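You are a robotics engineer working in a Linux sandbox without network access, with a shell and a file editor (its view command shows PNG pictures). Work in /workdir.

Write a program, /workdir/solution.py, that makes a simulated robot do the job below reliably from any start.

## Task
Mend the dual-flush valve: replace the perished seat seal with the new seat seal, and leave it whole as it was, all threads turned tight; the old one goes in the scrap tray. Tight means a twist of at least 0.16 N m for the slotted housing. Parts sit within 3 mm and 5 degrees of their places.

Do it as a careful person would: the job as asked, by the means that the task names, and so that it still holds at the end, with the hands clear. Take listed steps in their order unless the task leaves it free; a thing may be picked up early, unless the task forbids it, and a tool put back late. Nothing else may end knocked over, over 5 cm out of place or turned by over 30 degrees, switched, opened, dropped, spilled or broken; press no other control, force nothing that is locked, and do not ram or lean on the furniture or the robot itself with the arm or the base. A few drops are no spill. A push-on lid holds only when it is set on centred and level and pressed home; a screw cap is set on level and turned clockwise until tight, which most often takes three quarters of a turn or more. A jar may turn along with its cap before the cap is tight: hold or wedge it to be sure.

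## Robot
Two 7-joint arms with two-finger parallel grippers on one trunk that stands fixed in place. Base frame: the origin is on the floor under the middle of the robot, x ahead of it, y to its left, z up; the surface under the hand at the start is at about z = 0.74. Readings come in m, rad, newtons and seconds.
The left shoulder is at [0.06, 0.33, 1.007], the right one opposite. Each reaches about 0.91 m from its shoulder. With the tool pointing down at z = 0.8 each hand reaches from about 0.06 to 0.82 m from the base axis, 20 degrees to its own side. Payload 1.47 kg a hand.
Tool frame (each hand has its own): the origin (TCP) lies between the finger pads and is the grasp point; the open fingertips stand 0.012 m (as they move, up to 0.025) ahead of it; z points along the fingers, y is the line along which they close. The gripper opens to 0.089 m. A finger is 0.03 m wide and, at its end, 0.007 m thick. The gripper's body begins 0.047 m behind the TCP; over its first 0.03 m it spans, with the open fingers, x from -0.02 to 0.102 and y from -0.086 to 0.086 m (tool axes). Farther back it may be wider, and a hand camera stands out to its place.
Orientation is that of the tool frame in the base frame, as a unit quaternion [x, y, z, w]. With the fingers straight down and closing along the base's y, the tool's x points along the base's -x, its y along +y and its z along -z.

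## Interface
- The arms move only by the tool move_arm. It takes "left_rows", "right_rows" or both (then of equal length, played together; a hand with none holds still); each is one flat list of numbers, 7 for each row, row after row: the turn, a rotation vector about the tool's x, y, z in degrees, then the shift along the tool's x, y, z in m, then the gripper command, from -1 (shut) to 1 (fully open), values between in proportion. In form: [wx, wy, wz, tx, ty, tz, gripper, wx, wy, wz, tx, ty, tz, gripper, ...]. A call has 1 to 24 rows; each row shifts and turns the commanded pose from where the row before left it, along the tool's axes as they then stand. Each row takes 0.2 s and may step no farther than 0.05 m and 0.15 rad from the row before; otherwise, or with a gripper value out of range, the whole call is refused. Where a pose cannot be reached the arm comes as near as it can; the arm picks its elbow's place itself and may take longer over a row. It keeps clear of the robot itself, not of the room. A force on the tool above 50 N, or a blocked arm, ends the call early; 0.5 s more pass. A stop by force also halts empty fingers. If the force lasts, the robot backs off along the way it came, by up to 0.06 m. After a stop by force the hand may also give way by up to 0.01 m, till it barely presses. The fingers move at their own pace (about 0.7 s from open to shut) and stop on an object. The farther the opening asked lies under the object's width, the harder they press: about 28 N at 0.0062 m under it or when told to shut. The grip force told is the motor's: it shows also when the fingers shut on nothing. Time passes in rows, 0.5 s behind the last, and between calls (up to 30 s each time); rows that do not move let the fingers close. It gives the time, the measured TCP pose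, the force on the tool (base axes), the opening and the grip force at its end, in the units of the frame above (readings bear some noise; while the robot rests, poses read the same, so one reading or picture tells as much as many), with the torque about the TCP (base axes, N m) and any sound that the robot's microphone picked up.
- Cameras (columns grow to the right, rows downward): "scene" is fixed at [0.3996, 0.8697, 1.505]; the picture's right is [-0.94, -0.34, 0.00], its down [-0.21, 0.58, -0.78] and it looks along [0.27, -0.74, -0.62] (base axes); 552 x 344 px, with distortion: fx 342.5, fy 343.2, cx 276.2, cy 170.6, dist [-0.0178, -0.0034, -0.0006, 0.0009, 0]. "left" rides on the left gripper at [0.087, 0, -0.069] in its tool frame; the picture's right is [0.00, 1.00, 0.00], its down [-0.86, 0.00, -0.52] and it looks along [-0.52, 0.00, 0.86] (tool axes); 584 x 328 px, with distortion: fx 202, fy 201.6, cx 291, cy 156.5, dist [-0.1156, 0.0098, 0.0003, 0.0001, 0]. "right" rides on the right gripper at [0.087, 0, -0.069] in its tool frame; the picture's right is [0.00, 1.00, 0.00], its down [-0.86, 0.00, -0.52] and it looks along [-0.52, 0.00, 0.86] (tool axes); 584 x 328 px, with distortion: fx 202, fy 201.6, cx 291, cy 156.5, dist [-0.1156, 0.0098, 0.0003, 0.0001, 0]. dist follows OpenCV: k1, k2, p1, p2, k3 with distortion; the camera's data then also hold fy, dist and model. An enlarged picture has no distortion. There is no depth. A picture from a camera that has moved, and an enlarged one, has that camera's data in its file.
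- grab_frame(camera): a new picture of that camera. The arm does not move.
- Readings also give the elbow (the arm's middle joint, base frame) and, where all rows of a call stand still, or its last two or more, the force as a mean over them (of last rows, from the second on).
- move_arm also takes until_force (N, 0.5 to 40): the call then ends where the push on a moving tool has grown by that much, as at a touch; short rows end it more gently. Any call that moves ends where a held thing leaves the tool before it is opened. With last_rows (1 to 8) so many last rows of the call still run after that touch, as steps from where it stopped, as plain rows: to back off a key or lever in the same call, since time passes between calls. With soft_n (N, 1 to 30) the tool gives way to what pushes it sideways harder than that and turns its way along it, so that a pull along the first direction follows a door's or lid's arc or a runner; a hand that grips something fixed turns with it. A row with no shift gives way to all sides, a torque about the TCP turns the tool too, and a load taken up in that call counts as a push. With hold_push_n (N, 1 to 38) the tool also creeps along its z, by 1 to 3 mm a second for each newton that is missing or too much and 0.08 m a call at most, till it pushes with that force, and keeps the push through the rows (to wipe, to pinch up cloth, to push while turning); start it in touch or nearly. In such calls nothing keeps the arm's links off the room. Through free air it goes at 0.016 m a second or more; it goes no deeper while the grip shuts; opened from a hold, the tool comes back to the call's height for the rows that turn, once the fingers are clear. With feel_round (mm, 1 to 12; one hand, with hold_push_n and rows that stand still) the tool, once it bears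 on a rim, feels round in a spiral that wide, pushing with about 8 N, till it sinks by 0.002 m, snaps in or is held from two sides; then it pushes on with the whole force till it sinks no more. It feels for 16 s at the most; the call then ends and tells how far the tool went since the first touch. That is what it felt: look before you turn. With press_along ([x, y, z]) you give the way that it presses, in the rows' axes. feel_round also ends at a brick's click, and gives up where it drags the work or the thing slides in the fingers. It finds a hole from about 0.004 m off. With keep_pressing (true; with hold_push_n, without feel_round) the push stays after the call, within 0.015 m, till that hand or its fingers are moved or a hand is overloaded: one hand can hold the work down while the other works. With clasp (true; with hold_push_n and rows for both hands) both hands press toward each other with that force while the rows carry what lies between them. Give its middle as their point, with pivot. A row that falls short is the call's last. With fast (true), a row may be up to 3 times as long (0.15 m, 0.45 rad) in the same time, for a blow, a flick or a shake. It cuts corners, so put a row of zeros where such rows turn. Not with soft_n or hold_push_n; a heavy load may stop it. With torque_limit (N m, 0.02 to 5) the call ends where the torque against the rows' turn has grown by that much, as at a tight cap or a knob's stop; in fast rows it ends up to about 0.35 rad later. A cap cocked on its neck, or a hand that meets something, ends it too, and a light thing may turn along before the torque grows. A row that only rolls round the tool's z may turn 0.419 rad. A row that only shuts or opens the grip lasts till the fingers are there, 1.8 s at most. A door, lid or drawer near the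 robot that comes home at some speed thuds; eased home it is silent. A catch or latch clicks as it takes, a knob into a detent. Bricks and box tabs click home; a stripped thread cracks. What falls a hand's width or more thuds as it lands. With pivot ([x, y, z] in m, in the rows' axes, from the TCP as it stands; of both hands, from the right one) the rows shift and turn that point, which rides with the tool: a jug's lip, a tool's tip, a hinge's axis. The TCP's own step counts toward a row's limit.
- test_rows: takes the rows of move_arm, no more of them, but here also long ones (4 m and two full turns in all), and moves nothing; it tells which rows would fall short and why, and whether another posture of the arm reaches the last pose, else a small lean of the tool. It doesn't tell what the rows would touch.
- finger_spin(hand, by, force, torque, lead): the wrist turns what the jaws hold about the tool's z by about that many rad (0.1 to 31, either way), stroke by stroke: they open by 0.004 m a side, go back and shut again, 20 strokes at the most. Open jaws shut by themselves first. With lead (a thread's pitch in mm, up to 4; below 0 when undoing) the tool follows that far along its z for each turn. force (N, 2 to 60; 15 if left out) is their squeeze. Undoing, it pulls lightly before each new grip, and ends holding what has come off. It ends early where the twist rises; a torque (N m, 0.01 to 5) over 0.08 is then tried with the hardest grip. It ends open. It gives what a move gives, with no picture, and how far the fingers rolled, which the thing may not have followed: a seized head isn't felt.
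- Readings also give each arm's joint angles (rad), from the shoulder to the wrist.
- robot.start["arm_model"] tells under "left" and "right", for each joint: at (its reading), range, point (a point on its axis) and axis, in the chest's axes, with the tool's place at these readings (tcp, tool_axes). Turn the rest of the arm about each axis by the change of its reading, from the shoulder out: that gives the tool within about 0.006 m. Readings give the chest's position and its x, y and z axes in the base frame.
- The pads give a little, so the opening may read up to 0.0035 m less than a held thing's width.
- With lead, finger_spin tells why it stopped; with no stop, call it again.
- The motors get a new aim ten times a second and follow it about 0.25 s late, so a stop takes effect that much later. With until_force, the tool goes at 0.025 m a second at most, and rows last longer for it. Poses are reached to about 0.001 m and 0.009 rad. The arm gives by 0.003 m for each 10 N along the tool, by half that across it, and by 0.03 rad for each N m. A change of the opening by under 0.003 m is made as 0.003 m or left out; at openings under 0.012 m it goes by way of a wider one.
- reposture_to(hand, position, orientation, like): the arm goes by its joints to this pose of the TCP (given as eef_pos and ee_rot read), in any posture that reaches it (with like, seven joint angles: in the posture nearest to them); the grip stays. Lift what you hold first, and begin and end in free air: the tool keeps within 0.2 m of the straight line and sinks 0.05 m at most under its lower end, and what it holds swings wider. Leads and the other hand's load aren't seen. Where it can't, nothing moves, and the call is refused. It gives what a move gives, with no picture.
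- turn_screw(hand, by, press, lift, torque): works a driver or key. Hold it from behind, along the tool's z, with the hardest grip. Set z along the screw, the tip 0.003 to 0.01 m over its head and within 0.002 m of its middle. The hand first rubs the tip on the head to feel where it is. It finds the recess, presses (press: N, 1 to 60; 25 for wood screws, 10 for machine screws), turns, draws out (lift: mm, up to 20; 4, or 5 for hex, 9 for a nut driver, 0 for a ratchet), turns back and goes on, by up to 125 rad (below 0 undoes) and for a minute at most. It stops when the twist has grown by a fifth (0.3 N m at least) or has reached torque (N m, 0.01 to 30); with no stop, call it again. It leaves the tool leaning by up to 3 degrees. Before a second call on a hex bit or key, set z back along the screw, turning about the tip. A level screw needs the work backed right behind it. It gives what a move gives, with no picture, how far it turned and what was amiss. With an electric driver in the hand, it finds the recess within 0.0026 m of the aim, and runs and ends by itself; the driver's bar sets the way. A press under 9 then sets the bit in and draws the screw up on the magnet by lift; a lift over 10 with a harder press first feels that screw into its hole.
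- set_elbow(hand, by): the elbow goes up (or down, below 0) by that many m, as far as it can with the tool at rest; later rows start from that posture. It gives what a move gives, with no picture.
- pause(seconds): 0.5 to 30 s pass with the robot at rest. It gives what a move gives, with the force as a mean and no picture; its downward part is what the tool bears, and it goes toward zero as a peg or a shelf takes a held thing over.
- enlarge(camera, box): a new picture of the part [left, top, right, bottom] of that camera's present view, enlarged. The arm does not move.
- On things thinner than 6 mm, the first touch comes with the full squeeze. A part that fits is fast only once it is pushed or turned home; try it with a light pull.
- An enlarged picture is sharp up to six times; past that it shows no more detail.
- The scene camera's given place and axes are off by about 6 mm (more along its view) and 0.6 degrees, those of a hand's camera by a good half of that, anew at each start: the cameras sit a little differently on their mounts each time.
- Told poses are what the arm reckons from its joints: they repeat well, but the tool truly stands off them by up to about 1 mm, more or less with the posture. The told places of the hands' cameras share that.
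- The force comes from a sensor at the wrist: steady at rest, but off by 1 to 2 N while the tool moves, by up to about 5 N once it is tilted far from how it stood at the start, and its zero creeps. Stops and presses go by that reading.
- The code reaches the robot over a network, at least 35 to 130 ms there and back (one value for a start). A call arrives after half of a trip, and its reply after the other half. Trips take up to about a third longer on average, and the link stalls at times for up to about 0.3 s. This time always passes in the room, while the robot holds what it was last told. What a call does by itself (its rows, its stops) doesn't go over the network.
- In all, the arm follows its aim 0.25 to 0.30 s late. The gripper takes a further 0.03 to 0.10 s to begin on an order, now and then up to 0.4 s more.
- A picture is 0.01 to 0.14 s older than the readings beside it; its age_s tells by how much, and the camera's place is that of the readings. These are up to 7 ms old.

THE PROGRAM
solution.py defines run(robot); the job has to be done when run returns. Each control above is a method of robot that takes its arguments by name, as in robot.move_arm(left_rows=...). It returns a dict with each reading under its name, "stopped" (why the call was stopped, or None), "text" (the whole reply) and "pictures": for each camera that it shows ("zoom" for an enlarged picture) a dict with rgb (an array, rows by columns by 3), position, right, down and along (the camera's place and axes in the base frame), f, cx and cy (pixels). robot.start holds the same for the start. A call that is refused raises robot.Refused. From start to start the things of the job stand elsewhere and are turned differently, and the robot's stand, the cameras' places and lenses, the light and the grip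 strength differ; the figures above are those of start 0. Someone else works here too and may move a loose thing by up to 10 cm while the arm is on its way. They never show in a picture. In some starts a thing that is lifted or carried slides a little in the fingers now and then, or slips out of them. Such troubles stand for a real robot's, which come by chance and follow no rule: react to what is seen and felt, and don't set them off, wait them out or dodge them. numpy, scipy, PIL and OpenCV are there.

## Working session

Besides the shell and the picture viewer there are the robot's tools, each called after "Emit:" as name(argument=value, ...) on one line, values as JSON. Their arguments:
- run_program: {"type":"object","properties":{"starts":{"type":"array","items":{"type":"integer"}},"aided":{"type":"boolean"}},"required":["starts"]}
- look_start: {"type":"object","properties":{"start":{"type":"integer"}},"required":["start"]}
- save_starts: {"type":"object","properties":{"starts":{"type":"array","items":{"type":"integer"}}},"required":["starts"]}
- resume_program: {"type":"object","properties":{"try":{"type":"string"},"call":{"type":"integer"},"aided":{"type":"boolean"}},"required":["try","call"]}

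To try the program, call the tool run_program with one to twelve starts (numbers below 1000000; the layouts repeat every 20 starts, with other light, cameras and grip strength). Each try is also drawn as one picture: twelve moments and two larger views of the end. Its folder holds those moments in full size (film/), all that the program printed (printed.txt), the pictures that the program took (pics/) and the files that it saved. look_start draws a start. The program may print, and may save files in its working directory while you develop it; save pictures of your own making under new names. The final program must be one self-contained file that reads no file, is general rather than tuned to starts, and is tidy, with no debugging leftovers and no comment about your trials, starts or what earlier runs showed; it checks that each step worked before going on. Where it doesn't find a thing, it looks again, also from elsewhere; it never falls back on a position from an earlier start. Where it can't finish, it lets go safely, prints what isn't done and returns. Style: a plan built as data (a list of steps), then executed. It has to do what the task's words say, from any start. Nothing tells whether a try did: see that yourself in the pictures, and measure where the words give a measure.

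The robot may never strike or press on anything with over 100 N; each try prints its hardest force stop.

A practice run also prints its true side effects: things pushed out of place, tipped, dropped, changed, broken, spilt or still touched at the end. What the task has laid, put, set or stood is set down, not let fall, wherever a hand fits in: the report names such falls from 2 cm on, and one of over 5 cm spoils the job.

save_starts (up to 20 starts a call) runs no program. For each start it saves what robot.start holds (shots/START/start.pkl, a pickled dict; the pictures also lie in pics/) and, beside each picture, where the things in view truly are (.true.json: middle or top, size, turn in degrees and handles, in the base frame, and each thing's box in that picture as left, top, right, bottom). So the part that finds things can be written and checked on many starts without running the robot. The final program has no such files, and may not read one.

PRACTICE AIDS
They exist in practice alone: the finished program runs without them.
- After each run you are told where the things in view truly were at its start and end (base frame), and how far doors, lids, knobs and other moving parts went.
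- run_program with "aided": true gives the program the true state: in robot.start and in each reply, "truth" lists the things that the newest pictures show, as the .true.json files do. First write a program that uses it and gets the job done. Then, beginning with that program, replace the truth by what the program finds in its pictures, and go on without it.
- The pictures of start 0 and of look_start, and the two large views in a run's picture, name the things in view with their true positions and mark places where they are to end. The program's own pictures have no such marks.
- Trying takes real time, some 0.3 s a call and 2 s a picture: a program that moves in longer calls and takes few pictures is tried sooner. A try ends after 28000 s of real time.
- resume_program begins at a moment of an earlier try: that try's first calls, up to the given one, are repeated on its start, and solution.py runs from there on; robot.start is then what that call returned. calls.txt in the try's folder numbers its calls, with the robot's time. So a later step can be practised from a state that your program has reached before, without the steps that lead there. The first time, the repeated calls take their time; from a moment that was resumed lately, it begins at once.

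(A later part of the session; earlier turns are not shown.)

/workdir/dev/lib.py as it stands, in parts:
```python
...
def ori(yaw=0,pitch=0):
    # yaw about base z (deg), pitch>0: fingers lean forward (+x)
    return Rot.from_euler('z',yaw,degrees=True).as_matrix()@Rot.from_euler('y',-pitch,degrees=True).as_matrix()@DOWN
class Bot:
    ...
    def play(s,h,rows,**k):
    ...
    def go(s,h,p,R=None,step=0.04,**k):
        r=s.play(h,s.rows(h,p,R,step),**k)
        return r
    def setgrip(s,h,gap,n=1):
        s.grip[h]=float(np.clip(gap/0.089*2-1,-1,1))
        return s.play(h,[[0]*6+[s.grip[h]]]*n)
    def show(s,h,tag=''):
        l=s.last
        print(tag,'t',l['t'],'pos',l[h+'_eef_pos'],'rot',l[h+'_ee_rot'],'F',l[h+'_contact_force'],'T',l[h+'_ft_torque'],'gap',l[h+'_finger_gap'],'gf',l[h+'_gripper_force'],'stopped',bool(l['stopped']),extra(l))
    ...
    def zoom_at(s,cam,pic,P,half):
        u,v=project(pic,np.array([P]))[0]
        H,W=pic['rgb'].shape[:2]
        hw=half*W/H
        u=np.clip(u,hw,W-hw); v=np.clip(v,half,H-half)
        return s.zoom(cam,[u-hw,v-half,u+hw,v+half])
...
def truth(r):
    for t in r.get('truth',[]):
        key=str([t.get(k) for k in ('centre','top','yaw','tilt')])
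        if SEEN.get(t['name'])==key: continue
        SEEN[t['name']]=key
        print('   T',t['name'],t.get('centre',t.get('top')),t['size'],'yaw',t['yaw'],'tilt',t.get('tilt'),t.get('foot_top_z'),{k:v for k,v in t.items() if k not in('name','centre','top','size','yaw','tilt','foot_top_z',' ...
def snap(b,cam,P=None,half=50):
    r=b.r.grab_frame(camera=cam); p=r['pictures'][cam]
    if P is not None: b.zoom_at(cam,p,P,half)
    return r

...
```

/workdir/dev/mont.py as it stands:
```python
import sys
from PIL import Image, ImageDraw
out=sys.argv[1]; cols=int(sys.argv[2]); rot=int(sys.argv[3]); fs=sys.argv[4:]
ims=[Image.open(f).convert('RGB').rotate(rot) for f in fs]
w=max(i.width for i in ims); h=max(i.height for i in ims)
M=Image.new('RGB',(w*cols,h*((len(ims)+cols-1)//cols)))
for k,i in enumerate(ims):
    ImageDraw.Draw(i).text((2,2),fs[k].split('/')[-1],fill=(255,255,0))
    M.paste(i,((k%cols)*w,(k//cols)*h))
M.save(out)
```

Emit:
resume_program(try="004_start0", call=46, aided=true)

```text
start 0: the program ran to its end; ended at 166 s after 6 calls; force stops 0; side effects: dv stand is still touched; picture: runs/005_start0/film.png
truly, at the start (base frame, m): new seat seal middle [0.623, 0.455, 0.76], turned -83.0 degrees; stop collar middle [0.61, 0.16, 0.934], turned -90.0 degrees; slotted housing middle [0.61, 0.16, 0.865], turned -90.0 degrees; top cap middle [0.61, 0.16, 0.974], turned -90.0 degrees; perished seat seal middle [0.61, 0.16, 0.825], turned -90.0 degrees; scrap top [0.612, -0.101, 0.744], turned -57.0 degrees
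truly, at the end (base frame, m): new seat seal middle [0.623, 0.455, 0.76], turned -83.0 degrees; lift disc middle [0.61, 0.16, 0.837], turned -90.0 degrees; stop collar middle [0.46, 0.259, 0.749], turned -90.0 degrees; slotted housing middle [0.61, 0.16, 0.87], turned 37.0 degrees; top cap middle [0.462, 0.359, 0.751], turned -90.0 degrees; perished seat seal middle [0.61, 0.16, 0.825], turned -90.0 degrees; scrap top [0.612, -0.101, 0.744], turned -57.0 degrees; repair stand middle [0.61, 0.16, 0.859], turned -90.0 degrees; dual-flush valve leaflet middle [0.883, 0.263, 0.873], turned -91.0 degrees; scrap tray middle [0.612, -0.101, 0.757], turned -57.0 degrees; new seal board middle [0.613, 0.454, 0.75], turned -83.0 degrees
 F [0.4, -0.2, 0.1] T [0.03, 0.06, 0.0] gap 0.0724 gf 0.0 stopped False ['fingers rolled: -12.008', 'strokes: 5']
   T new seat seal [0.623, 0.455, 0.76] [0.048, 0.048, 0.008] yaw -83.0 tilt 0 [0.756, 0.764] 
   T stop collar [0.46, 0.259, 0.749] [0.038, 0.038, 0.018] yaw -90.0 tilt 0 [0.74, 0.758] 
   T slotted housing [0.61, 0.16, 0.87] [0.059, 0.059, 0.12] yaw -123.0 tilt 0 [0.81, 0.93] 
   T top cap [0.462, 0.359, 0.751] [0.031, 0.031, 0.022] yaw -90.0 tilt 0 [0.74, 0.762] 
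   T perished seat seal [0.61, 0.16, 0.825] [0.048, 0.048, 0.008] yaw -90.0 tilt 0 [0.821, 0.829] 
   T scrap [0.612, -0.101, 0.744] [0.124, 0.124] yaw -57.0 tilt None None 
   T repair stand [0.61, 0.16, 0.859] [0.16, 0.16, 0.239] yaw -90.0 tilt 0 [0.74, 0.979] 
   T dual-flush valve leaflet [0.883, 0.263, 0.873] [0.42, 0.193, 0.265] yaw -91.0 tilt 0 [0.74, 1.005] 
   T scrap tray [0.612, -0.101, 0.757] [0.13, 0.13, 0.035] yaw -57.0 tilt 0 [0.74, 0.775] 
   T new seal board [0.613, 0.454, 0.75] [0.11, 0.12, 0.021] yaw -83.0 tilt 0 [0.74, 0.761] 
spin t 163.8 pos [0.6098, 0.1597, 0.9554] rot [0.987, -0.161, 0.004, -0.003] F [0.2, -0.3, 0.8] T [-0.11, -0.02, 0.05] gap 0.022 gf 28.2 stopped True ['fingers rolled: -9.46', 'strokes: 5', 'stopped: the grip shut on nothing']
   T slotted housing [0.61, 0.16, 0.87] [0.059, 0.059, 0.12] yaw 37.0 tilt 0 [0.81, 0.93] 
t: 163.8
left_eef_pos: [0.6098, 0.1597, 0.9554]
left_ee_rot: [0.987, -0.161, 0.004, -0.003]
left_contact_force: [0.2, -0.3, 0.8]
left_mean force: [0.24, -0.61, 1.99]
left_ft_torque: [-0.11, -0.02, 0.05]
left_finger_gap: 0.022
left_gripper_force: 28.2
left_joint angles: [2.501, -0.887, -1.716, 1.548, -0.888, 1.47, 0.499]
left_elbow: [0.277, 0.427, 1.1861]
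right_eef_pos: [0.3504, -0.2495, 1.1497]
right_ee_rot: [0.0, 1.0, 0.0, 0.0]
right_contact_force: [0.3, 0.2, -0.5]
right_mean force: [0.31, 0.23, -0.45]
right_ft_torque: [-0.03, 0.04, 0.01]
right_finger_gap: 0.0888
right_gripper_force: 0.1
right_joint angles: [0.49, -0.555, -0.143, 2.014, -0.075, 1.677, -2.78]
right_elbow: [-0.0339, -0.3889, 1.2829]
chest position: [0.0001, 0.0, 1.0068]
chest axes: [[1.0, 0.0, 0.0], [0.0, 1.0, 0.0], [0.0, 0.0, 1.0]]
fingers rolled: -9.46
strokes: 5
stopped: the grip shut on nothing
STOP stopped in row 3 (left hand): the force on the tool changed by as much as was asked; the commanded pose now li
lift t 166.0 pos [0.6099, 0.1597, 0.9554] rot [0.987, -0.161, 0.003, -0.002] F [-0.6, -0.1, -0.3] T [-0.04, 0.0, 0.08] gap 0.022 gf 28.1 stopped True []
```

```bash
cd /workdir; grep spin runs/005_start0/printed.txt | cut -c1-250; cat > dev/e4.py <<'E'
def run(robot):
    b=Bot(robot); h='left'
    x,y=0.61,0.16
    b.cmd[h]=(np.array([x,y,0.935]),ori(0))
    def turn(deg,lead=0.003):
        n=int(math.ceil(abs(deg)/20))
        return b.play(h,[[0,0,deg/n,0,0,deg/n/360*lead,b.grip[h]]]*n)
    turn(-310); b.show(h,'turn'); truth(snap(b,'scene'))
    b.setgrip(h,0.07); turn(310,0); b.setgrip(h,0); b.show(h,'regrip')
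    tot=310
    for d in (140,50,50,50):
        turn(-d); tot+=d; b.show(h,'turn %d'%tot); truth(snap(b,'scene'))
        b.play(h,[[0,0,0,0,0,-0.002,-1]]+[[0]*6+[-1]]*2); b.show(h,'pull');truth(snap(b,'scene'))
        b.play(h,[[0,0,0,0,0,0.002,-1]])
    b.setgrip(h,0.07); turn(290,0); b.setgrip(h,0); b.show(h,'regrip')
    for d in (50,50,50,50):
        turn(-d); tot+=d; b.show(h,'turn %d'%tot); truth(snap(b,'scene'))
        b.play(h,[[0,0,0,0,0,-0.002,-1]]+[[0]*6+[-1]]*2); b.show(h,'pull');truth(snap(b,'scene'))
        b.play(h,[[0,0,0,0,0,0.002,-1]])
    p,R=b.cmd[h]
    b.go(h,p+[0,0,0.02],None,0.003,until_force=8); b.show(h,'lift')
    truth(snap(b,'scene',[x,y,0.86],30))
E
cat dev/lib.py dev/e4.py > solution.py
```

```text
spin t 102.8 pos [0.6098, 0.1594, 0.9403] rot [0.959, -0.285, 0.003, -0.006] F [0.4, -0.2, 0.1] T [0.03, 0.06, 0.0] gap 0.0724 gf 0.0 stopped False ['fingers rolled: -12.008', 'strokes: 5']
spin t 163.8 pos [0.6098, 0.1597, 0.9554] rot [0.987, -0.161, 0.004, -0.003] F [0.2, -0.3, 0.8] T [-0.11, -0.02, 0.05] gap 0.022 gf 28.2 stopped True ['fingers rolled: -9.46', 'strokes: 5', 'stopped: the grip shut on nothing']
```

Emit:
resume_program(try="004_start0", call=46, aided=true)

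```text
start 0: the program ran to its end; ended at 97 s after 51 calls; force stops 0; side effects: dv housing is still touched; picture: runs/006_start0/film.png
truly, at the start (base frame, m): new seat seal middle [0.623, 0.455, 0.76], turned -83.0 degrees; stop collar middle [0.61, 0.16, 0.934], turned -90.0 degrees; slotted housing middle [0.61, 0.16, 0.865], turned -90.0 degrees; top cap middle [0.61, 0.16, 0.974], turned -90.0 degrees; perished seat seal middle [0.61, 0.16, 0.825], turned -90.0 degrees; scrap top [0.612, -0.101, 0.744], turned -57.0 degrees
truly, at the end (base frame, m): new seat seal middle [0.623, 0.455, 0.76], turned -83.0 degrees; lift disc middle [0.61, 0.16, 0.837], turned -90.0 degrees; half-flush float middle [0.61, 0.16, 0.865], turned -90.0 degrees; stop collar middle [0.46, 0.259, 0.749], turned -90.0 degrees; slotted housing middle [0.609, 0.16, 0.888], turned -10.0 degrees; top cap middle [0.462, 0.359, 0.751], turned -90.0 degrees; perished seat seal middle [0.61, 0.16, 0.825], turned -90.0 degrees; scrap top [0.612, -0.101, 0.744], turned -57.0 degrees; repair stand middle [0.61, 0.16, 0.859], turned -90.0 degrees; dual-flush valve leaflet middle [0.883, 0.263, 0.873], turned -91.0 degrees; scrap tray middle [0.612, -0.101, 0.757], turned -57.0 degrees; new seal board middle [0.613, 0.454, 0.75], turned -83.0 degrees
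pull t 72.9 pos [0.6092, 0.1604, 0.94] rot [0.574, 0.819, -0.001, -0.001] F [3.3, 1.8, -3.0] T [-0.06, -0.01, 0.04] gap 0.0575 gf 27.6 stopped False []
regrip t 80.3 pos [0.6091, 0.1596, 0.9416] rot [0.002, 1.0, 0.0, 0.003] F [-0.4, 0.3, 3.6] T [0.11, 0.02, 0.04] gap 0.0573 gf 27.3 stopped False []
turn 650 t 81.5 pos [0.6093, 0.1592, 0.9421] rot [-0.419, 0.908, 0.0, 0.002] F [-0.6, 0.6, 4.2] T [0.05, 0.0, -0.04] gap 0.0573 gf 27.7 stopped False []
   T slotted housing [0.61, 0.16, 0.869] [0.059, 0.059, 0.12] yaw -160.0 tilt 0 [0.809, 0.929] 
pull t 82.8 pos [0.6095, 0.1592, 0.9423] rot [-0.419, 0.908, 0.001, 0.002] F [0.4, -0.1, 0.8] T [0.06, 0.04, -0.03] gap 0.0573 gf 27.0 stopped False []
turn 700 t 85.0 pos [0.6098, 0.1592, 0.9426] rot [0.767, -0.642, 0.001, 0.0] F [2.4, 0.1, 4.0] T [0.03, 0.12, -0.05] gap 0.0568 gf 26.7 stopped False []
   T slotted housing [0.61, 0.16, 0.87] [0.059, 0.059, 0.12] yaw -109.0 tilt 0 [0.81, 0.93] 
pull t 86.3 pos [0.6098, 0.1592, 0.9426] rot [0.767, -0.642, 0.001, 0.0] F [3.4, -0.5, 0.5] T [0.0, 0.07, -0.03] gap 0.0568 gf 26.4 stopped False []
turn 750 t 88.4 pos [0.6096, 0.1594, 0.9428] rot [0.966, -0.258, 0.002, 0.0] F [0.5, 0.3, 4.2] T [-0.01, -0.02, -0.03] gap 0.0568 gf 26.6 stopped False []
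   T slotted housing [0.61, 0.16, 0.87] [0.059, 0.059, 0.12] yaw -59.0 tilt 0 [0.81, 0.93] 
pull t 89.7 pos [0.6092, 0.1596, 0.9431] rot [0.966, -0.26, 0.002, 0.0] F [0.0, -0.2, 0.6] T [0.04, -0.05, 0.0] gap 0.0568 gf 26.7 stopped False []
   T slotted housing [0.609, 0.16, 0.87] [0.059, 0.059, 0.12] yaw -60.0 tilt 0 [0.81, 0.93] 
turn 800 t 92.0 pos [0.6096, 0.1595, 0.943] rot [0.985, 0.172, 0.0, -0.001] F [0.1, 1.2, 4.0] T [-0.02, 0.06, -0.02] gap 0.0568 gf 27.1 stopped False []
   T lift disc [0.61, 0.16, 0.837] [0.046, 0.046, 0.016] yaw -90.0 tilt 0 [0.829, 0.845] 
   T slotted housing [0.61, 0.16, 0.87] [0.059, 0.059, 0.12] yaw -10.0 tilt 0 [0.81, 0.93] 
pull t 93.3 pos [0.6091, 0.1594, 0.9432] rot [0.985, 0.172, 0.0, -0.001] F [0.5, 0.2, 0.3] T [-0.01, 0.06, 0.0] gap 0.0568 gf 26.9 stopped False []
   T slotted housing [0.609, 0.16, 0.87] [0.059, 0.059, 0.12] yaw -10.0 tilt 0 [0.81, 0.93] 
lift t 96.3 pos [0.6091, 0.1601, 0.9617] rot [0.985, 0.172, 0.0, 0.0] F [0.1, -0.5, -0.4] T [0.08, 0.01, -0.01] gap 0.0568 gf 26.9 stopped False []
   T half-flush float [0.61, 0.16, 0.865] [0.045, 0.045, 0.04] yaw -90.0 tilt 0 [0.845, 0.885] 
   T slotted housing [0.609, 0.16, 0.888] [0.059, 0.059, 0.12] yaw -10.0 tilt 0 [0.828, 0.949]
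```

```bash
cd /workdir/runs/006_start0; grep -E "pos \[|STOP|ound|allow|housing" printed.txt| cut -c1-200; tail -3 calls.txt
```

```text
turn t 52.5 pos [0.6092, 0.1602, 0.9368] rot [0.423, 0.906, 0.002, -0.002] F [-0.7, 2.5, -1.2] T [0.01, -0.07, -0.03] gap 0.058 gf 27.2 stopped False []
   T slotted housing [0.61, 0.16, 0.867] [0.059, 0.059, 0.12] yaw -140.0 tilt 0 [0.807, 0.927] 
regrip t 59.2 pos [0.6091, 0.1598, 0.938] rot [0.004, 1.0, -0.002, 0.0] F [0.2, 0.0, 0.3] T [0.01, 0.03, -0.01] gap 0.0575 gf 27.5 stopped False []
turn 450 t 61.2 pos [0.6101, 0.1593, 0.9392] rot [0.94, -0.342, 0.002, -0.001] F [5.0, -2.8, -2.4] T [-0.01, -0.24, -0.03] gap 0.0575 gf 27.3 stopped False []
   T slotted housing [0.61, 0.16, 0.868] [0.059, 0.059, 0.12] yaw 1.0 tilt 0 [0.808, 0.928] 
pull t 62.6 pos [0.6101, 0.1593, 0.9392] rot [0.94, -0.342, 0.001, -0.001] F [4.6, -3.1, -3.8] T [-0.01, -0.26, -0.01] gap 0.0575 gf 27.9 stopped False []
turn 500 t 64.7 pos [0.6102, 0.1598, 0.9395] rot [0.996, 0.086, 0.002, -0.002] F [3.2, -0.7, 0.0] T [0.02, 0.05, -0.04] gap 0.0575 gf 27.4 stopped False []
   T slotted housing [0.61, 0.16, 0.868] [0.059, 0.059, 0.12] yaw 51.0 tilt 0 [0.808, 0.928] 
pull t 66.0 pos [0.6105, 0.1599, 0.9393] rot [0.996, 0.087, 0.002, -0.001] F [4.1, -1.4, -2.9] T [0.01, -0.01, -0.03] gap 0.0575 gf 27.5 stopped False []
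turn 550 t 68.2 pos [0.6102, 0.1603, 0.9396] rot [0.866, 0.499, 0.0, -0.001] F [2.7, -0.4, -0.4] T [-0.04, 0.04, 0.03] gap 0.0575 gf 27.6 stopped False []
   T slotted housing [0.61, 0.16, 0.869] [0.059, 0.059, 0.12] yaw 101.0 tilt 0 [0.809, 0.929] 
pull t 69.5 pos [0.6102, 0.1603, 0.9396] rot [0.866, 0.499, 0.0, -0.001] F [4.5, -1.5, -3.6] T [-0.03, 0.0, 0.0] gap 0.0575 gf 27.6 stopped False []
turn 600 t 71.6 pos [0.6092, 0.1604, 0.94] rot [0.574, 0.819, -0.001, -0.001] F [1.2, 1.9, 0.7] T [-0.05, 0.01, 0.0] gap 0.0575 gf 27.9 stopped False []
   T slotted housing [0.61, 0.16, 0.869] [0.059, 0.059, 0.12] yaw 151.0 tilt 0 [0.809, 0.929] 
pull t 72.9 pos [0.6092, 0.1604, 0.94] rot [0.574, 0.819, -0.001, -0.001] F [3.3, 1.8, -3.0] T [-0.06, -0.01, 0.04] gap 0.0575 gf 27.6 stopped False []
regrip t 80.3 pos [0.6091, 0.1596, 0.9416] rot [0.002, 1.0, 0.0, 0.003] F [-0.4, 0.3, 3.6] T [0.11, 0.02, 0.04] gap 0.0573 gf 27.3 stopped False []
turn 650 t 81.5 pos [0.6093, 0.1592, 0.9421] rot [-0.419, 0.908, 0.0, 0.002] F [-0.6, 0.6, 4.2] T [0.05, 0.0, -0.04] gap 0.0573 gf 27.7 stopped False []
   T slotted housing [0.61, 0.16, 0.869] [0.059, 0.059, 0.12] yaw -160.0 tilt 0 [0.809, 0.929] 
pull t 82.8 pos [0.6095, 0.1592, 0.9423] rot [-0.419, 0.908, 0.001, 0.002] F [0.4, -0.1, 0.8] T [0.06, 0.04, -0.03] gap 0.0573 gf 27.0 stopped False []
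turn 700 t 85.0 pos [0.6098, 0.1592, 0.9426] rot [0.767, -0.642, 0.001, 0.0] F [2.4, 0.1, 4.0] T [0.03, 0.12, -0.05] gap 0.0568 gf 26.7 stopped False []
   T slotted housing [0.61, 0.16, 0.87] [0.059, 0.059, 0.12] yaw -109.0 tilt 0 [0.81, 0.93] 
pull t 86.3 pos [0.6098, 0.1592, 0.9426] rot [0.767, -0.642, 0.001, 0.0] F [3.4, -0.5, 0.5] T [0.0, 0.07, -0.03] gap 0.0568 gf 26.4 stopped False []
turn 750 t 88.4 pos [0.6096, 0.1594, 0.9428] rot [0.966, -0.258, 0.002, 0.0] F [0.5, 0.3, 4.2] T [-0.01, -0.02, -0.03] gap 0.0568 gf 26.6 stopped False []
   T slotted housing [0.61, 0.16, 0.87] [0.059, 0.059, 0.12] yaw -59.0 tilt 0 [0.81, 0.93] 
pull t 89.7 pos [0.6092, 0.1596, 0.9431] rot [0.966, -0.26, 0.002, 0.0] F [0.0, -0.2, 0.6] T [0.04, -0.05, 0.0] gap 0.0568 gf 26.7 stopped False []
   T slotted housing [0.609, 0.16, 0.87] [0.059, 0.059, 0.12] yaw -60.0 tilt 0 [0.81, 0.93] 
turn 800 t 92.0 pos [0.6096, 0.1595, 0.943] rot [0.985, 0.172, 0.0, -0.001] F [0.1, 1.2, 4.0] T [-0.02, 0.06, -0.02] gap 0.0568 gf 27.1 stopped False []
   T slotted housing [0.61, 0.16, 0.87] [0.059, 0.059, 0.12] yaw -10.0 tilt 0 [0.81, 0.93] 
pull t 93.3 pos [0.6091, 0.1594, 0.9432] rot [0.985, 0.172, 0.0, -0.001] F [0.5, 0.2, 0.3] T [-0.01, 0.06, 0.0] gap 0.0568 gf 26.9 stopped False []
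   T slotted housing [0.609, 0.16, 0.87] [0.059, 0.059, 0.12] yaw -10.0 tilt 0 [0.81, 0.93] 
lift t 96.3 pos [0.6091, 0.1601, 0.9617] rot [0.985, 0.172, 0.0, 0.0] F [0.1, -0.5, -0.4] T [0.08, 0.01, -0.01] gap 0.0568 gf 26.9 stopped False []
   T slotted housing [0.609, 0.16, 0.888] [0.059, 0.059, 0.12] yaw -10.0 tilt 0 [0.828, 0.949] 
95 96.3 s move_arm
96 96.5 s grab_frame
97 96.5 s enlarge
```

```bash
cd /workdir; cat > dev/e4.py <<'E'
def run(robot):
    b=Bot(robot); h='left'
    x,y=0.61,0.16
    b.go(h,[x,y,1.14],None,0.01); b.show(h,'lift')
    r=snap(b,'scene',[x,y,0.9],50); truth(r)
    b.play(h,[[0,0,20,0,0,0,-1]]*10)
    b.go(h,[x,y,1.14],ori(0)); b.show(h,'lift')
    r=snap(b,'left',[x,y,1.0],90); truth(r)
    b.go(h,[0.46,0.46,1.14],ori(0)); b.show(h)
    b.go(h,[0.46,0.46,0.89],ori(0)); b.show(h)
    r=b.go(h,[0.46,0.46,0.85],ori(0),0.004,until_force=3); b.show(h,'set')
    b.setgrip(h,0.085)
    b.go(h,[0.46,0.46,1.03],ori(0)); b.show(h)
    b.go(h,[0.50,0.16,1.03],ori(0,30)); b.show(h)
    b.go(h,[0.54,0.16,0.90],ori(0,45)); b.show(h)
    r=snap(b,'left',[x,y,0.86],70); truth(r)
    b.zoom_at('left',r['pictures']['left'],[x,y,0.83],35)
    b.zoom_at('left',r['pictures']['left'],[x,y,0.89],35)
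    r=snap(b,'scene',[x,y,0.86],30); truth(r)
    r=snap(b,'scene',[x-0.15,y,0.96],70); truth(r)
    b.go('right',[0.45,0.0,0.95],ori(90,30)); b.show('right')
    r=snap(b,'right'); truth(r)
    b.zoom_at('right',r['pictures']['right'],[x-0.12,y,0.93],100)
E
cat dev/lib.py dev/e4.py > solution.py
```

```text
(no output)
```

Emit:
resume_program(try="006_start0", call=95, aided=true)

```text
start 0: the program ran to its end; ended at 122 s after 25 calls; force stops 0; side effects: none; picture: runs/007_start0/film.png
truly, at the start (base frame, m): new seat seal middle [0.623, 0.455, 0.76], turned -83.0 degrees; stop collar middle [0.61, 0.16, 0.934], turned -90.0 degrees; slotted housing middle [0.61, 0.16, 0.865], turned -90.0 degrees; top cap middle [0.61, 0.16, 0.974], turned -90.0 degrees; perished seat seal middle [0.61, 0.16, 0.825], turned -90.0 degrees; scrap top [0.612, -0.101, 0.744], turned -57.0 degrees
truly, at the end (base frame, m): new seat seal middle [0.623, 0.455, 0.76], turned -83.0 degrees; lift disc middle [0.61, 0.16, 0.837], turned -90.0 degrees; half-flush float middle [0.61, 0.16, 0.865], turned -90.0 degrees; ballast ring middle [0.61, 0.16, 0.891], turned -90.0 degrees; stop collar middle [0.46, 0.259, 0.749], turned -90.0 degrees; slotted housing middle [0.459, 0.46, 0.8], turned 150.0 degrees; top cap middle [0.462, 0.359, 0.751], turned -90.0 degrees; perished seat seal middle [0.61, 0.16, 0.825], turned -90.0 degrees; scrap top [0.612, -0.101, 0.744], turned -57.0 degrees; repair stand middle [0.61, 0.16, 0.859], turned -90.0 degrees; scrap tray middle [0.612, -0.101, 0.757], turned -57.0 degrees; new seal board middle [0.613, 0.454, 0.75], turned -83.0 degrees; dual-flush valve leaflet middle [0.883, 0.263, 0.873], turned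 -91.0 degrees
2] yaw -90.0 tilt 0 [0.885, 0.897] 
   T stop collar [0.46, 0.259, 0.749] [0.038, 0.038, 0.018] yaw -90.0 tilt 0 [0.74, 0.758] 
   T slotted housing [0.609, 0.16, 1.066] [0.059, 0.059, 0.12] yaw -10.0 tilt 0 [1.006, 1.126] 
   T top cap [0.462, 0.359, 0.751] [0.031, 0.031, 0.022] yaw -90.0 tilt 0 [0.74, 0.762] 
   T perished seat seal [0.61, 0.16, 0.825] [0.048, 0.048, 0.008] yaw -90.0 tilt 0 [0.821, 0.829] 
   T scrap [0.612, -0.101, 0.744] [0.124, 0.124] yaw -57.0 tilt None None 
   T repair stand [0.61, 0.16, 0.859] [0.16, 0.16, 0.239] yaw -90.0 tilt 0 [0.74, 0.979] 
   T dual-flush valve leaflet [0.883, 0.263, 0.873] [0.42, 0.193, 0.265] yaw -91.0 tilt 0 [0.74, 1.005] 
lift t 104.3 pos [0.6084, 0.1594, 1.1403] rot [-0.001, 1.0, 0.001, 0.0] F [0.2, -0.2, -0.5] T [0.02, 0.03, -0.01] gap 0.0568 gf 26.7 stopped False []
   T slotted housing [0.609, 0.16, 1.067] [0.059, 0.059, 0.12] yaw 151.0 tilt 0 [1.007, 1.127] 
 t 106.9 pos [0.4578, 0.4585, 1.1405] rot [-0.001, 1.0, 0.001, 0.0] F [0.3, -0.4, -0.6] T [0.07, 0.04, 0.0] gap 0.0568 gf 26.2 stopped False []
 t 109.0 pos [0.4587, 0.459, 0.8898] rot [-0.002, 1.0, 0.001, 0.0] F [0.0, 0.3, -0.2] T [-0.04, 0.01, 0.0] gap 0.0568 gf 25.8 stopped False []
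STOP stopped in row 7 (left hand): the force on the tool changed by as much as was asked; the commanded pose now li
set t 111.0 pos [0.4586, 0.4592, 0.8734] rot [-0.001, 1.0, 0.001, 0.0] F [0.0, 0.5, 0.2] T [-0.09, 0.02, -0.01] gap 0.0568 gf 26.5 stopped True []
 t 113.6 pos [0.4597, 0.4604, 1.0299] rot [-0.001, 1.0, 0.0, 0.0] F [0.4, 0.3, 0.0] T [-0.04, 0.05, -0.01] gap 0.0848 gf 0.0 stopped False []
 t 115.8 pos [0.4993, 0.1601, 1.0301] rot [-0.002, 0.966, -0.001, 0.258] F [0.7, 0.5, 0.5] T [-0.04, 0.09, -0.05] gap 0.0848 gf 0.1 stopped False []
 t 117.2 pos [0.5395, 0.1599, 0.9001] rot [-0.001, 0.924, -0.001, 0.383] F [-0.1, 0.8, 0.2] T [-0.06, -0.01, -0.08] gap 0.0853 gf 0.1 stopped False []
   T slotted housing [0.459, 0.46, 0.8] [0.059, 0.059, 0.12] yaw 150.0 tilt 0 [0.74, 0.86] 
   T scrap tray [0.612, -0.101, 0.757] [0.13, 0.13, 0.035] yaw -57.0 tilt 0 [0.74, 0.775] 
   T new seal board [0.613, 0.454, 0.75] [0.11, 0.12, 0.021] yaw -83.0 tilt 0 [0.74, 0.761] 
 t 121.9 pos [0.4375, -0.0263, 0.9713] rot [-0.625, 0.744, 0.166, 0.17] F [-0.2, 1.0, 0.3] T [-0.16, -0.03, -0.01] gap 0.0888 gf 0.1 stopped False ['right hand out of reach, approached as far as the arm can: row 12 (row 12: joint 2, 7 at its end (1 is at the shoulder); short by 0.009 m and 0.052 rad)']
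```

```bash
cd /workdir/runs/007_start0; cat printed.txt| cut -c1-200; cat calls.txt | tail -24 | tr '\n' ';';  cd pics; python3 ../../../dev/mont.py /workdir/pics/a.png 3 0 $(ls *zoom.png | tail -8) $(ls *right.png | tail -1)
```

```text
lift t 100.6 pos [0.6088, 0.1598, 1.1393] rot [0.985, 0.172, -0.001, -0.001] F [0.0, 0.0, -0.8] T [0.0, -0.01, -0.01] gap 0.0568 gf 26.2 stopped False []
   T new seat seal [0.623, 0.455, 0.76] [0.048, 0.048, 0.008] yaw -83.0 tilt 0 [0.756, 0.764] 
   T lift disc [0.61, 0.16, 0.837] [0.046, 0.046, 0.016] yaw -90.0 tilt 0 [0.829, 0.845] 
   T half-flush float [0.61, 0.16, 0.865] [0.045, 0.045, 0.04] yaw -90.0 tilt 0 [0.845, 0.885] 
   T ballast ring [0.61, 0.16, 0.891] [0.036, 0.036, 0.012] yaw -90.0 tilt 0 [0.885, 0.897] 
   T stop collar [0.46, 0.259, 0.749] [0.038, 0.038, 0.018] yaw -90.0 tilt 0 [0.74, 0.758] 
   T slotted housing [0.609, 0.16, 1.066] [0.059, 0.059, 0.12] yaw -10.0 tilt 0 [1.006, 1.126] 
   T top cap [0.462, 0.359, 0.751] [0.031, 0.031, 0.022] yaw -90.0 tilt 0 [0.74, 0.762] 
   T perished seat seal [0.61, 0.16, 0.825] [0.048, 0.048, 0.008] yaw -90.0 tilt 0 [0.821, 0.829] 
   T scrap [0.612, -0.101, 0.744] [0.124, 0.124] yaw -57.0 tilt None None 
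   T repair stand [0.61, 0.16, 0.859] [0.16, 0.16, 0.239] yaw -90.0 tilt 0 [0.74, 0.979] 
   T dual-flush valve leaflet [0.883, 0.263, 0.873] [0.42, 0.193, 0.265] yaw -91.0 tilt 0 [0.74, 1.005] 
lift t 104.3 pos [0.6084, 0.1594, 1.1403] rot [-0.001, 1.0, 0.001, 0.0] F [0.2, -0.2, -0.5] T [0.02, 0.03, -0.01] gap 0.0568 gf 26.7 stopped False []
   T slotted housing [0.609, 0.16, 1.067] [0.059, 0.059, 0.12] yaw 151.0 tilt 0 [1.007, 1.127] 
 t 106.9 pos [0.4578, 0.4585, 1.1405] rot [-0.001, 1.0, 0.001, 0.0] F [0.3, -0.4, -0.6] T [0.07, 0.04, 0.0] gap 0.0568 gf 26.2 stopped False []
 t 109.0 pos [0.4587, 0.459, 0.8898] rot [-0.002, 1.0, 0.001, 0.0] F [0.0, 0.3, -0.2] T [-0.04, 0.01, 0.0] gap 0.0568 gf 25.8 stopped False []
STOP stopped in row 7 (left hand): the force on the tool changed by as much as was asked; the commanded pose now li
set t 111.0 pos [0.4586, 0.4592, 0.8734] rot [-0.001, 1.0, 0.001, 0.0] F [0.0, 0.5, 0.2] T [-0.09, 0.02, -0.01] gap 0.0568 gf 26.5 stopped True []
 t 113.6 pos [0.4597, 0.4604, 1.0299] rot [-0.001, 1.0, 0.0, 0.0] F [0.4, 0.3, 0.0] T [-0.04, 0.05, -0.01] gap 0.0848 gf 0.0 stopped False []
 t 115.8 pos [0.4993, 0.1601, 1.0301] rot [-0.002, 0.966, -0.001, 0.258] F [0.7, 0.5, 0.5] T [-0.04, 0.09, -0.05] gap 0.0848 gf 0.1 stopped False []
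 t 117.2 pos [0.5395, 0.1599, 0.9001] rot [-0.001, 0.924, -0.001, 0.383] F [-0.1, 0.8, 0.2] T [-0.06, -0.01, -0.08] gap 0.0853 gf 0.1 stopped False []
   T slotted housing [0.459, 0.46, 0.8] [0.059, 0.059, 0.12] yaw 150.0 tilt 0 [0.74, 0.86] 
   T scrap tray [0.612, -0.101, 0.757] [0.13, 0.13, 0.035] yaw -57.0 tilt 0 [0.74, 0.775] 
   T new seal board [0.613, 0.454, 0.75] [0.11, 0.12, 0.021] yaw -83.0 tilt 0 [0.74, 0.761] 
 t 121.9 pos [0.4375, -0.0263, 0.9713] rot [-0.625, 0.744, 0.166, 0.17] F [-0.2, 1.0, 0.3] T [-0.16, -0.03, -0.01] gap 0.0888 gf 0.1 stopped False ['right hand out of reach, approached as far as the a
97 100.7 s grab_frame;98 100.8 s enlarge;99 103.5 s move_arm;100 104.3 s move_arm;101 104.4 s grab_frame;102 104.5 s enlarge;103 106.9 s move_arm;104 109.0 s move_arm;105 111.0 s move_arm;106 112.2 s move_arm;107 113.6 s move_arm;108 115.8 s move_arm;109 117.2 s move_arm;110 117.3 s grab_frame;111 117.4 s enlarge;112 117.5 s enlarge;113 117.6 s enlarge;114 117.7 s grab_frame;115 117.7 s enlarge;116 117.8 s grab_frame;117 117.9 s enlarge;118 121.9 s move_arm;119 122.0 s grab_frame;120 122.1 s enlarge;
```

View /workdir/pics/a.png

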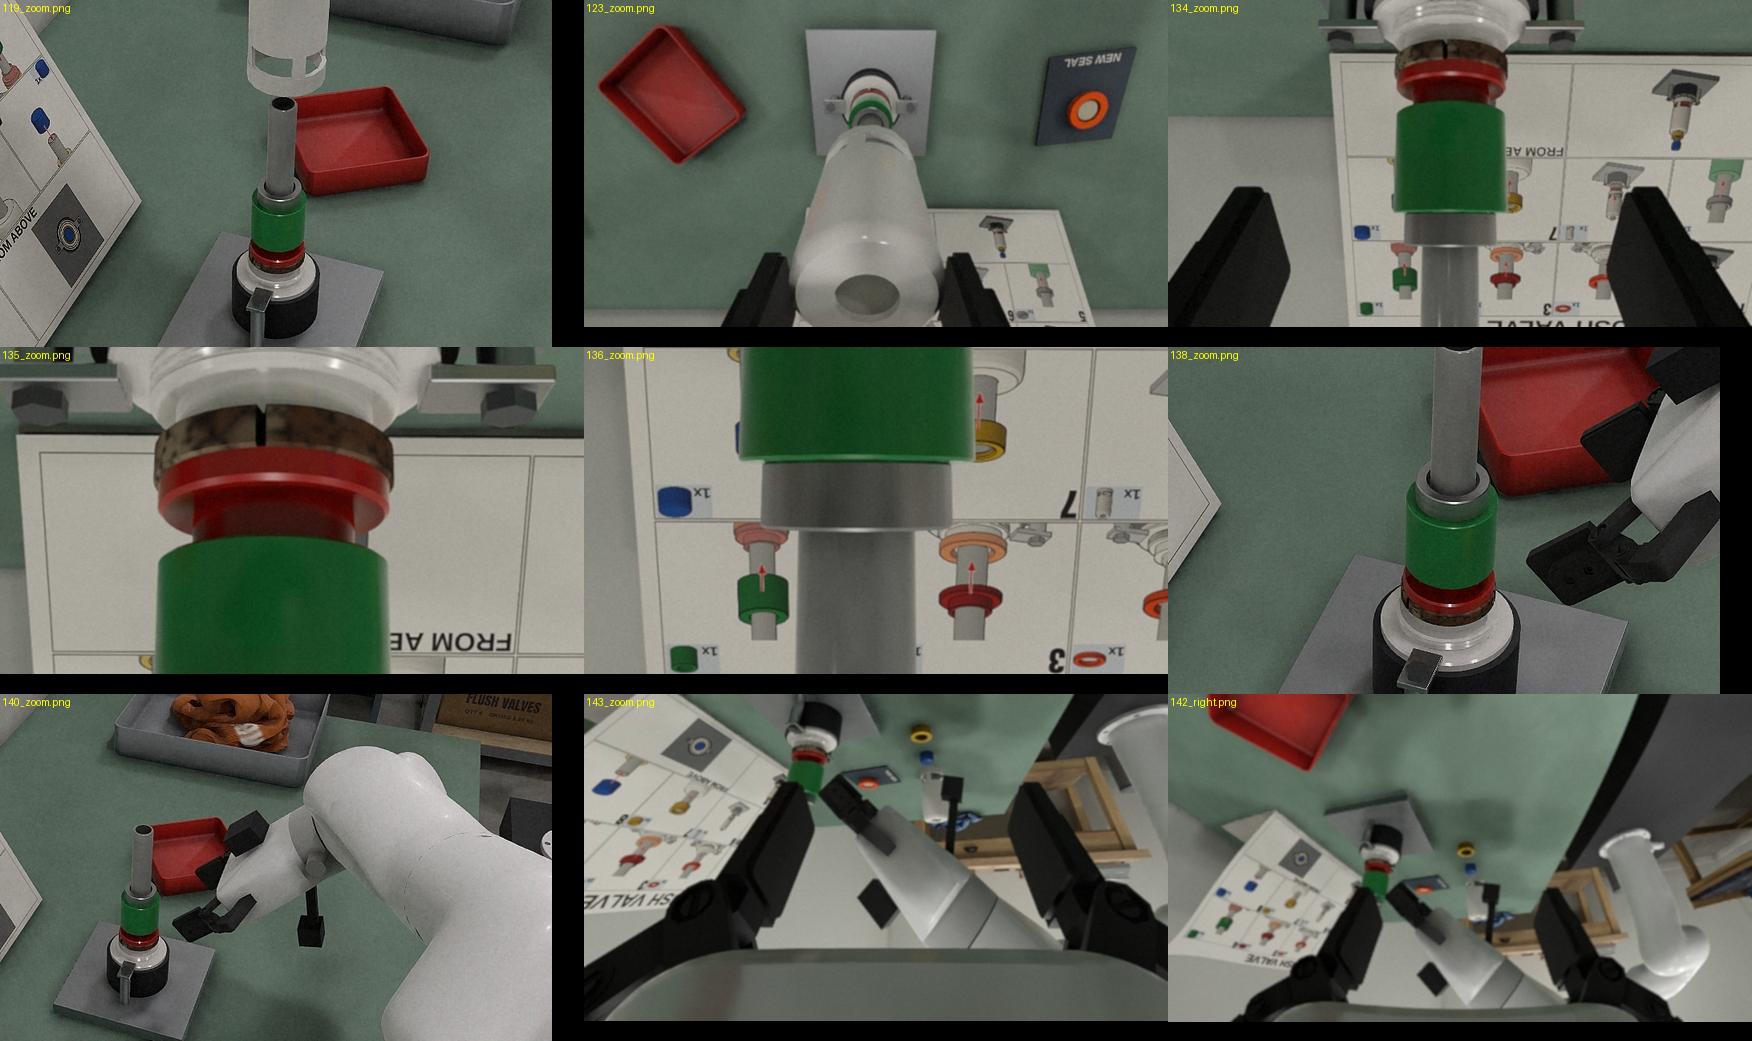

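```bash
cd /workdir; cat > dev/e5.py <<'E'
def run(robot):
    b=Bot(robot); h='left'
    x,y=0.61,0.16
    b.go(h,[0.47,0.10,0.88],ori(0,45))
    for gap,pitch in ((0.046,50),(0.046,46),(0.046,42),(0.046,38),(0.046,30),(0.046,0),(0.036,0),(0.058,0),(0.07,0),(0.0888,0),(0.06,42),(0.036,42)):
        b.grip[h]=gap/0.0888*2-1
        b.go(h,[0.47,0.06,0.795],ori(0,pitch))
        b.go(h,[0.47,0.06,0.745],ori(0,pitch),0.0025,until_force=2.5); b.show(h,f'touch {gap} {pitch}')
        b.go(h,[0.47,0.06,0.795],ori(0,pitch))
    print(b.last['text'])
E
cat dev/lib.py dev/e5.py > solution.py
```

```text
(no output)
```

Emit:
resume_program(try="007_start0", call=109, aided=true)

```text
start 0: the program ran to its end; ended at 185 s after 37 calls; force stops 0; side effects: none; picture: runs/008_start0/film.png
truly, at the start (base frame, m): new seat seal middle [0.623, 0.455, 0.76], turned -83.0 degrees; stop collar middle [0.61, 0.16, 0.934], turned -90.0 degrees; slotted housing middle [0.61, 0.16, 0.865], turned -90.0 degrees; top cap middle [0.61, 0.16, 0.974], turned -90.0 degrees; perished seat seal middle [0.61, 0.16, 0.825], turned -90.0 degrees; scrap top [0.612, -0.101, 0.744], turned -57.0 degrees
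truly, at the end (base frame, m): new seat seal middle [0.623, 0.455, 0.76], turned -83.0 degrees; lift disc middle [0.61, 0.16, 0.837], turned -90.0 degrees; half-flush float middle [0.61, 0.16, 0.865], turned -90.0 degrees; ballast ring middle [0.61, 0.16, 0.891], turned -90.0 degrees; stop collar middle [0.46, 0.259, 0.749], turned -90.0 degrees; slotted housing middle [0.459, 0.46, 0.8], turned 150.0 degrees; top cap middle [0.462, 0.359, 0.751], turned -90.0 degrees; perished seat seal middle [0.61, 0.16, 0.825], turned -90.0 degrees; scrap top [0.612, -0.101, 0.744], turned -57.0 degrees; repair stand middle [0.61, 0.16, 0.859], turned -90.0 degrees; scrap tray middle [0.612, -0.101, 0.757], turned -57.0 degrees; new seal board middle [0.613, 0.454, 0.75], turned -83.0 degrees
.0, 0.002] F [0.4, -0.3, 0.5] T [0.03, 0.03, -0.01] gap 0.0461 gf 0.0 stopped True []
STOP stopped in row 14 (left hand): the force on the tool changed by as much as was asked; the commanded pose now l
touch 0.036 0 t 154.1 pos [0.4701, 0.0602, 0.7646] rot [0.0, 1.0, 0.0, -0.001] F [-0.2, 0.1, 1.0] T [-0.06, -0.03, 0.0] gap 0.036 gf 0.1 stopped True []
STOP stopped in row 16 (left hand): the force on the tool changed by as much as was asked; the commanded pose now l
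touch 0.058 0 t 160.1 pos [0.4701, 0.0597, 0.7617] rot [-0.001, 1.0, 0.0, -0.001] F [-0.4, 0.5, 1.3] T [-0.08, -0.04, -0.01] gap 0.058 gf 0.6 stopped True []
STOP stopped in row 17 (left hand): the force on the tool changed by as much as was asked; the commanded pose now l
touch 0.07 0 t 166.0 pos [0.4703, 0.0604, 0.759] rot [0.0, 1.0, 0.0, 0.0] F [0.1, 0.2, 0.9] T [-0.02, 0.03, 0.0] gap 0.07 gf 0.5 stopped True []
STOP stopped in row 20 (left hand): the force on the tool changed by as much as was asked; the commanded pose now l
touch 0.0888 0 t 172.4 pos [0.4697, 0.0594, 0.7523] rot [0.0, 1.0, 0.0, 0.0] F [0.3, -0.2, 0.8] T [0.06, 0.06, 0.0] gap 0.0888 gf 0.0 stopped True []
STOP stopped in row 14 (left hand): the force on the tool changed by as much as was asked; the commanded pose now l
touch 0.06 42 t 178.5 pos [0.4703, 0.0599, 0.7658] rot [0.0, 0.934, 0.0, 0.357] F [-0.1, 0.1, 0.7] T [0.02, -0.01, -0.01] gap 0.0601 gf 0.3 stopped True []
STOP stopped in row 13 (left hand): the force on the tool changed by as much as was asked; the commanded pose now l
touch 0.036 42 t 183.8 pos [0.4698, 0.0603, 0.7681] rot [0.001, 0.933, 0.001, 0.361] F [-0.3, 0.4, 0.8] T [0.01, -0.05, -0.01] gap 0.036 gf 0.1 stopped True []
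t: 184.6
left_eef_pos: [0.4696, 0.0597, 0.795]
left_ee_rot: [0.001, 0.934, -0.001, 0.357]
left_contact_force: [0.3, 0.4, 0.2]
left_ft_torque: [-0.03, 0.0, -0.05]
left_finger_gap: 0.036
left_gripper_force: 0.1
left_joint angles: [2.552, -0.803, -1.817, 2.443, -2.005, 1.084, -1.044]
left_elbow: [0.2712, 0.4098, 1.201]
right_eef_pos: [0.3503, -0.2496, 1.1498]
right_ee_rot: [0.0, 1.0, 0.0, 0.0]
right_contact_force: [0.6, 0.5, -0.4]
right_ft_torque: [-0.06, 0.1, 0.01]
right_finger_gap: 0.0888
right_gripper_force: 0.1
right_joint angles: [0.492, -0.555, -0.143, 2.014, -0.075, 1.677, -2.78]
right_elbow: [-0.034, -0.3891, 1.2831]
left joints allow a turn about the tool's z of: [2.094, -4.712]
chest position: [0.0001, 0.0, 1.0068]
chest axes: [[1.0, 0.0, 0.0], [0.0, 1.0, 0.0], [0.0, 0.0, 1.0]]
```

```bash
cd /workdir/runs/008_start0; grep touch printed.txt| cut -c1-260
```

```text
touch 0.046 50 t 122.6 pos [0.4697, 0.0602, 0.7715] rot [0.002, 0.906, 0.0, 0.423] F [-0.3, 0.4, 0.1] T [-0.02, -0.07, -0.06] gap 0.0461 gf 0.0 stopped True []
touch 0.046 46 t 127.6 pos [0.4706, 0.0596, 0.7672] rot [-0.001, 0.92, -0.001, 0.392] F [0.0, 0.2, 0.6] T [-0.01, 0.02, -0.03] gap 0.0461 gf 0.1 stopped True []
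touch 0.046 42 t 132.5 pos [0.4695, 0.06, 0.7675] rot [-0.001, 0.935, 0.002, 0.356] F [-0.4, 0.4, 1.2] T [0.0, -0.02, -0.01] gap 0.0461 gf 0.1 stopped True []
touch 0.046 38 t 137.4 pos [0.4702, 0.0601, 0.7676] rot [0.0, 0.944, -0.001, 0.33] F [0.1, 0.3, 0.5] T [-0.01, 0.01, -0.02] gap 0.0461 gf 0.5 stopped True []
touch 0.046 30 t 142.4 pos [0.47, 0.0602, 0.7678] rot [0.001, 0.967, 0.0, 0.255] F [-0.3, 0.3, 0.6] T [-0.01, -0.04, -0.01] gap 0.0461 gf 0.1 stopped True []
touch 0.046 0 t 148.6 pos [0.4699, 0.0601, 0.7636] rot [0.0, 1.0, 0.0, 0.002] F [0.4, -0.3, 0.5] T [0.03, 0.03, -0.01] gap 0.0461 gf 0.0 stopped True []
touch 0.036 0 t 154.1 pos [0.4701, 0.0602, 0.7646] rot [0.0, 1.0, 0.0, -0.001] F [-0.2, 0.1, 1.0] T [-0.06, -0.03, 0.0] gap 0.036 gf 0.1 stopped True []
touch 0.058 0 t 160.1 pos [0.4701, 0.0597, 0.7617] rot [-0.001, 1.0, 0.0, -0.001] F [-0.4, 0.5, 1.3] T [-0.08, -0.04, -0.01] gap 0.058 gf 0.6 stopped True []
touch 0.07 0 t 166.0 pos [0.4703, 0.0604, 0.759] rot [0.0, 1.0, 0.0, 0.0] F [0.1, 0.2, 0.9] T [-0.02, 0.03, 0.0] gap 0.07 gf 0.5 stopped True []
touch 0.0888 0 t 172.4 pos [0.4697, 0.0594, 0.7523] rot [0.0, 1.0, 0.0, 0.0] F [0.3, -0.2, 0.8] T [0.06, 0.06, 0.0] gap 0.0888 gf 0.0 stopped True []
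touch 0.06 42 t 178.5 pos [0.4703, 0.0599, 0.7658] rot [0.0, 0.934, 0.0, 0.357] F [-0.1, 0.1, 0.7] T [0.02, -0.01, -0.01] gap 0.0601 gf 0.3 stopped True []
touch 0.036 42 t 183.8 pos [0.4698, 0.0603, 0.7681] rot [0.001, 0.933, 0.001, 0.361] F [-0.3, 0.4, 0.8] T [0.01, -0.05, -0.01] gap 0.036 gf 0.1 stopped True []
```

```bash
cd /workdir; cat >> dev/lib.py <<'E'
def tip(gap): return float(np.interp(gap,[0.0,0.022,0.036,0.046,0.058,0.07,0.0888],[0.0245,0.025,0.0246,0.0236,0.0217,0.019,0.0123]))
def corner_tcp(P,R,gap):
    return np.array(P)-R@np.array([0.015,0,tip(gap)])
E
cat > dev/e6.py <<'E'
def run(robot):
    b=Bot(robot); h='left'
    x,y=0.61,0.16
    R=ori(0,42)
    parts=[('ballast',0.036,0.885,0.0015,(0.46,0.16)),('float',0.045,0.845,0.008,(0.46,0.06)),('disc',0.046,0.829,0.0015,(0.46,-0.04)),('seal',0.048,0.821,0.001,(0.612,-0.101))]
    for name,D,z0,c,(px,py) in parts:
        b.grip[h]=(D+0.016)/0.0888*2-1
        G=corner_tcp([x,y,z0+c],R,D)
        b.go(h,G+[-0.06,0,0.0],R); 
        b.go(h,G,R,0.015,until_force=5); b.show(h,name+' at')
        b.setgrip(h,0); b.show(h,'grip')
        truth(snap(b,'left',[x,y,z0+0.01],60))
        b.go(h,G+[0,0,0.02],R,0.005,until_force=8); b.show(h,'up')
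        b.go(h,G+[0,0,0.995-z0],R,0.015); b.show(h,'up')
        truth(snap(b,'left',[x,y,0.995],60))
        truth(snap(b,'scene',[x,y,0.995],30))
        zt=0.744 if name=='seal' else 0.74
        G2=corner_tcp([px,py,zt+c],R,D)
        b.go(h,[G2[0],G2[1],b.cmd[h][0][2]],R)
        b.go(h,G2+[0,0,0.008],R); b.show(h,'over')
        b.go(h,G2+[0,0,-0.004],R,0.002,until_force=2.5); b.show(h,'set')
        b.setgrip(h,D+0.016)
        truth(snap(b,'left',[px,py,zt+0.01],60))
        b.go(h,G2+[0,0,0.12],R)
        b.go(h,[0.5,y,0.92],R)
    truth(snap(b,'left',[x,y,0.82],40))
    truth(snap(b,'scene',[x,y,0.82],30))
    truth(snap(b,'scene',[0.46,0.06,0.75],45))
E
cat dev/lib.py dev/e6.py > solution.py
```

```text
(no output)
```

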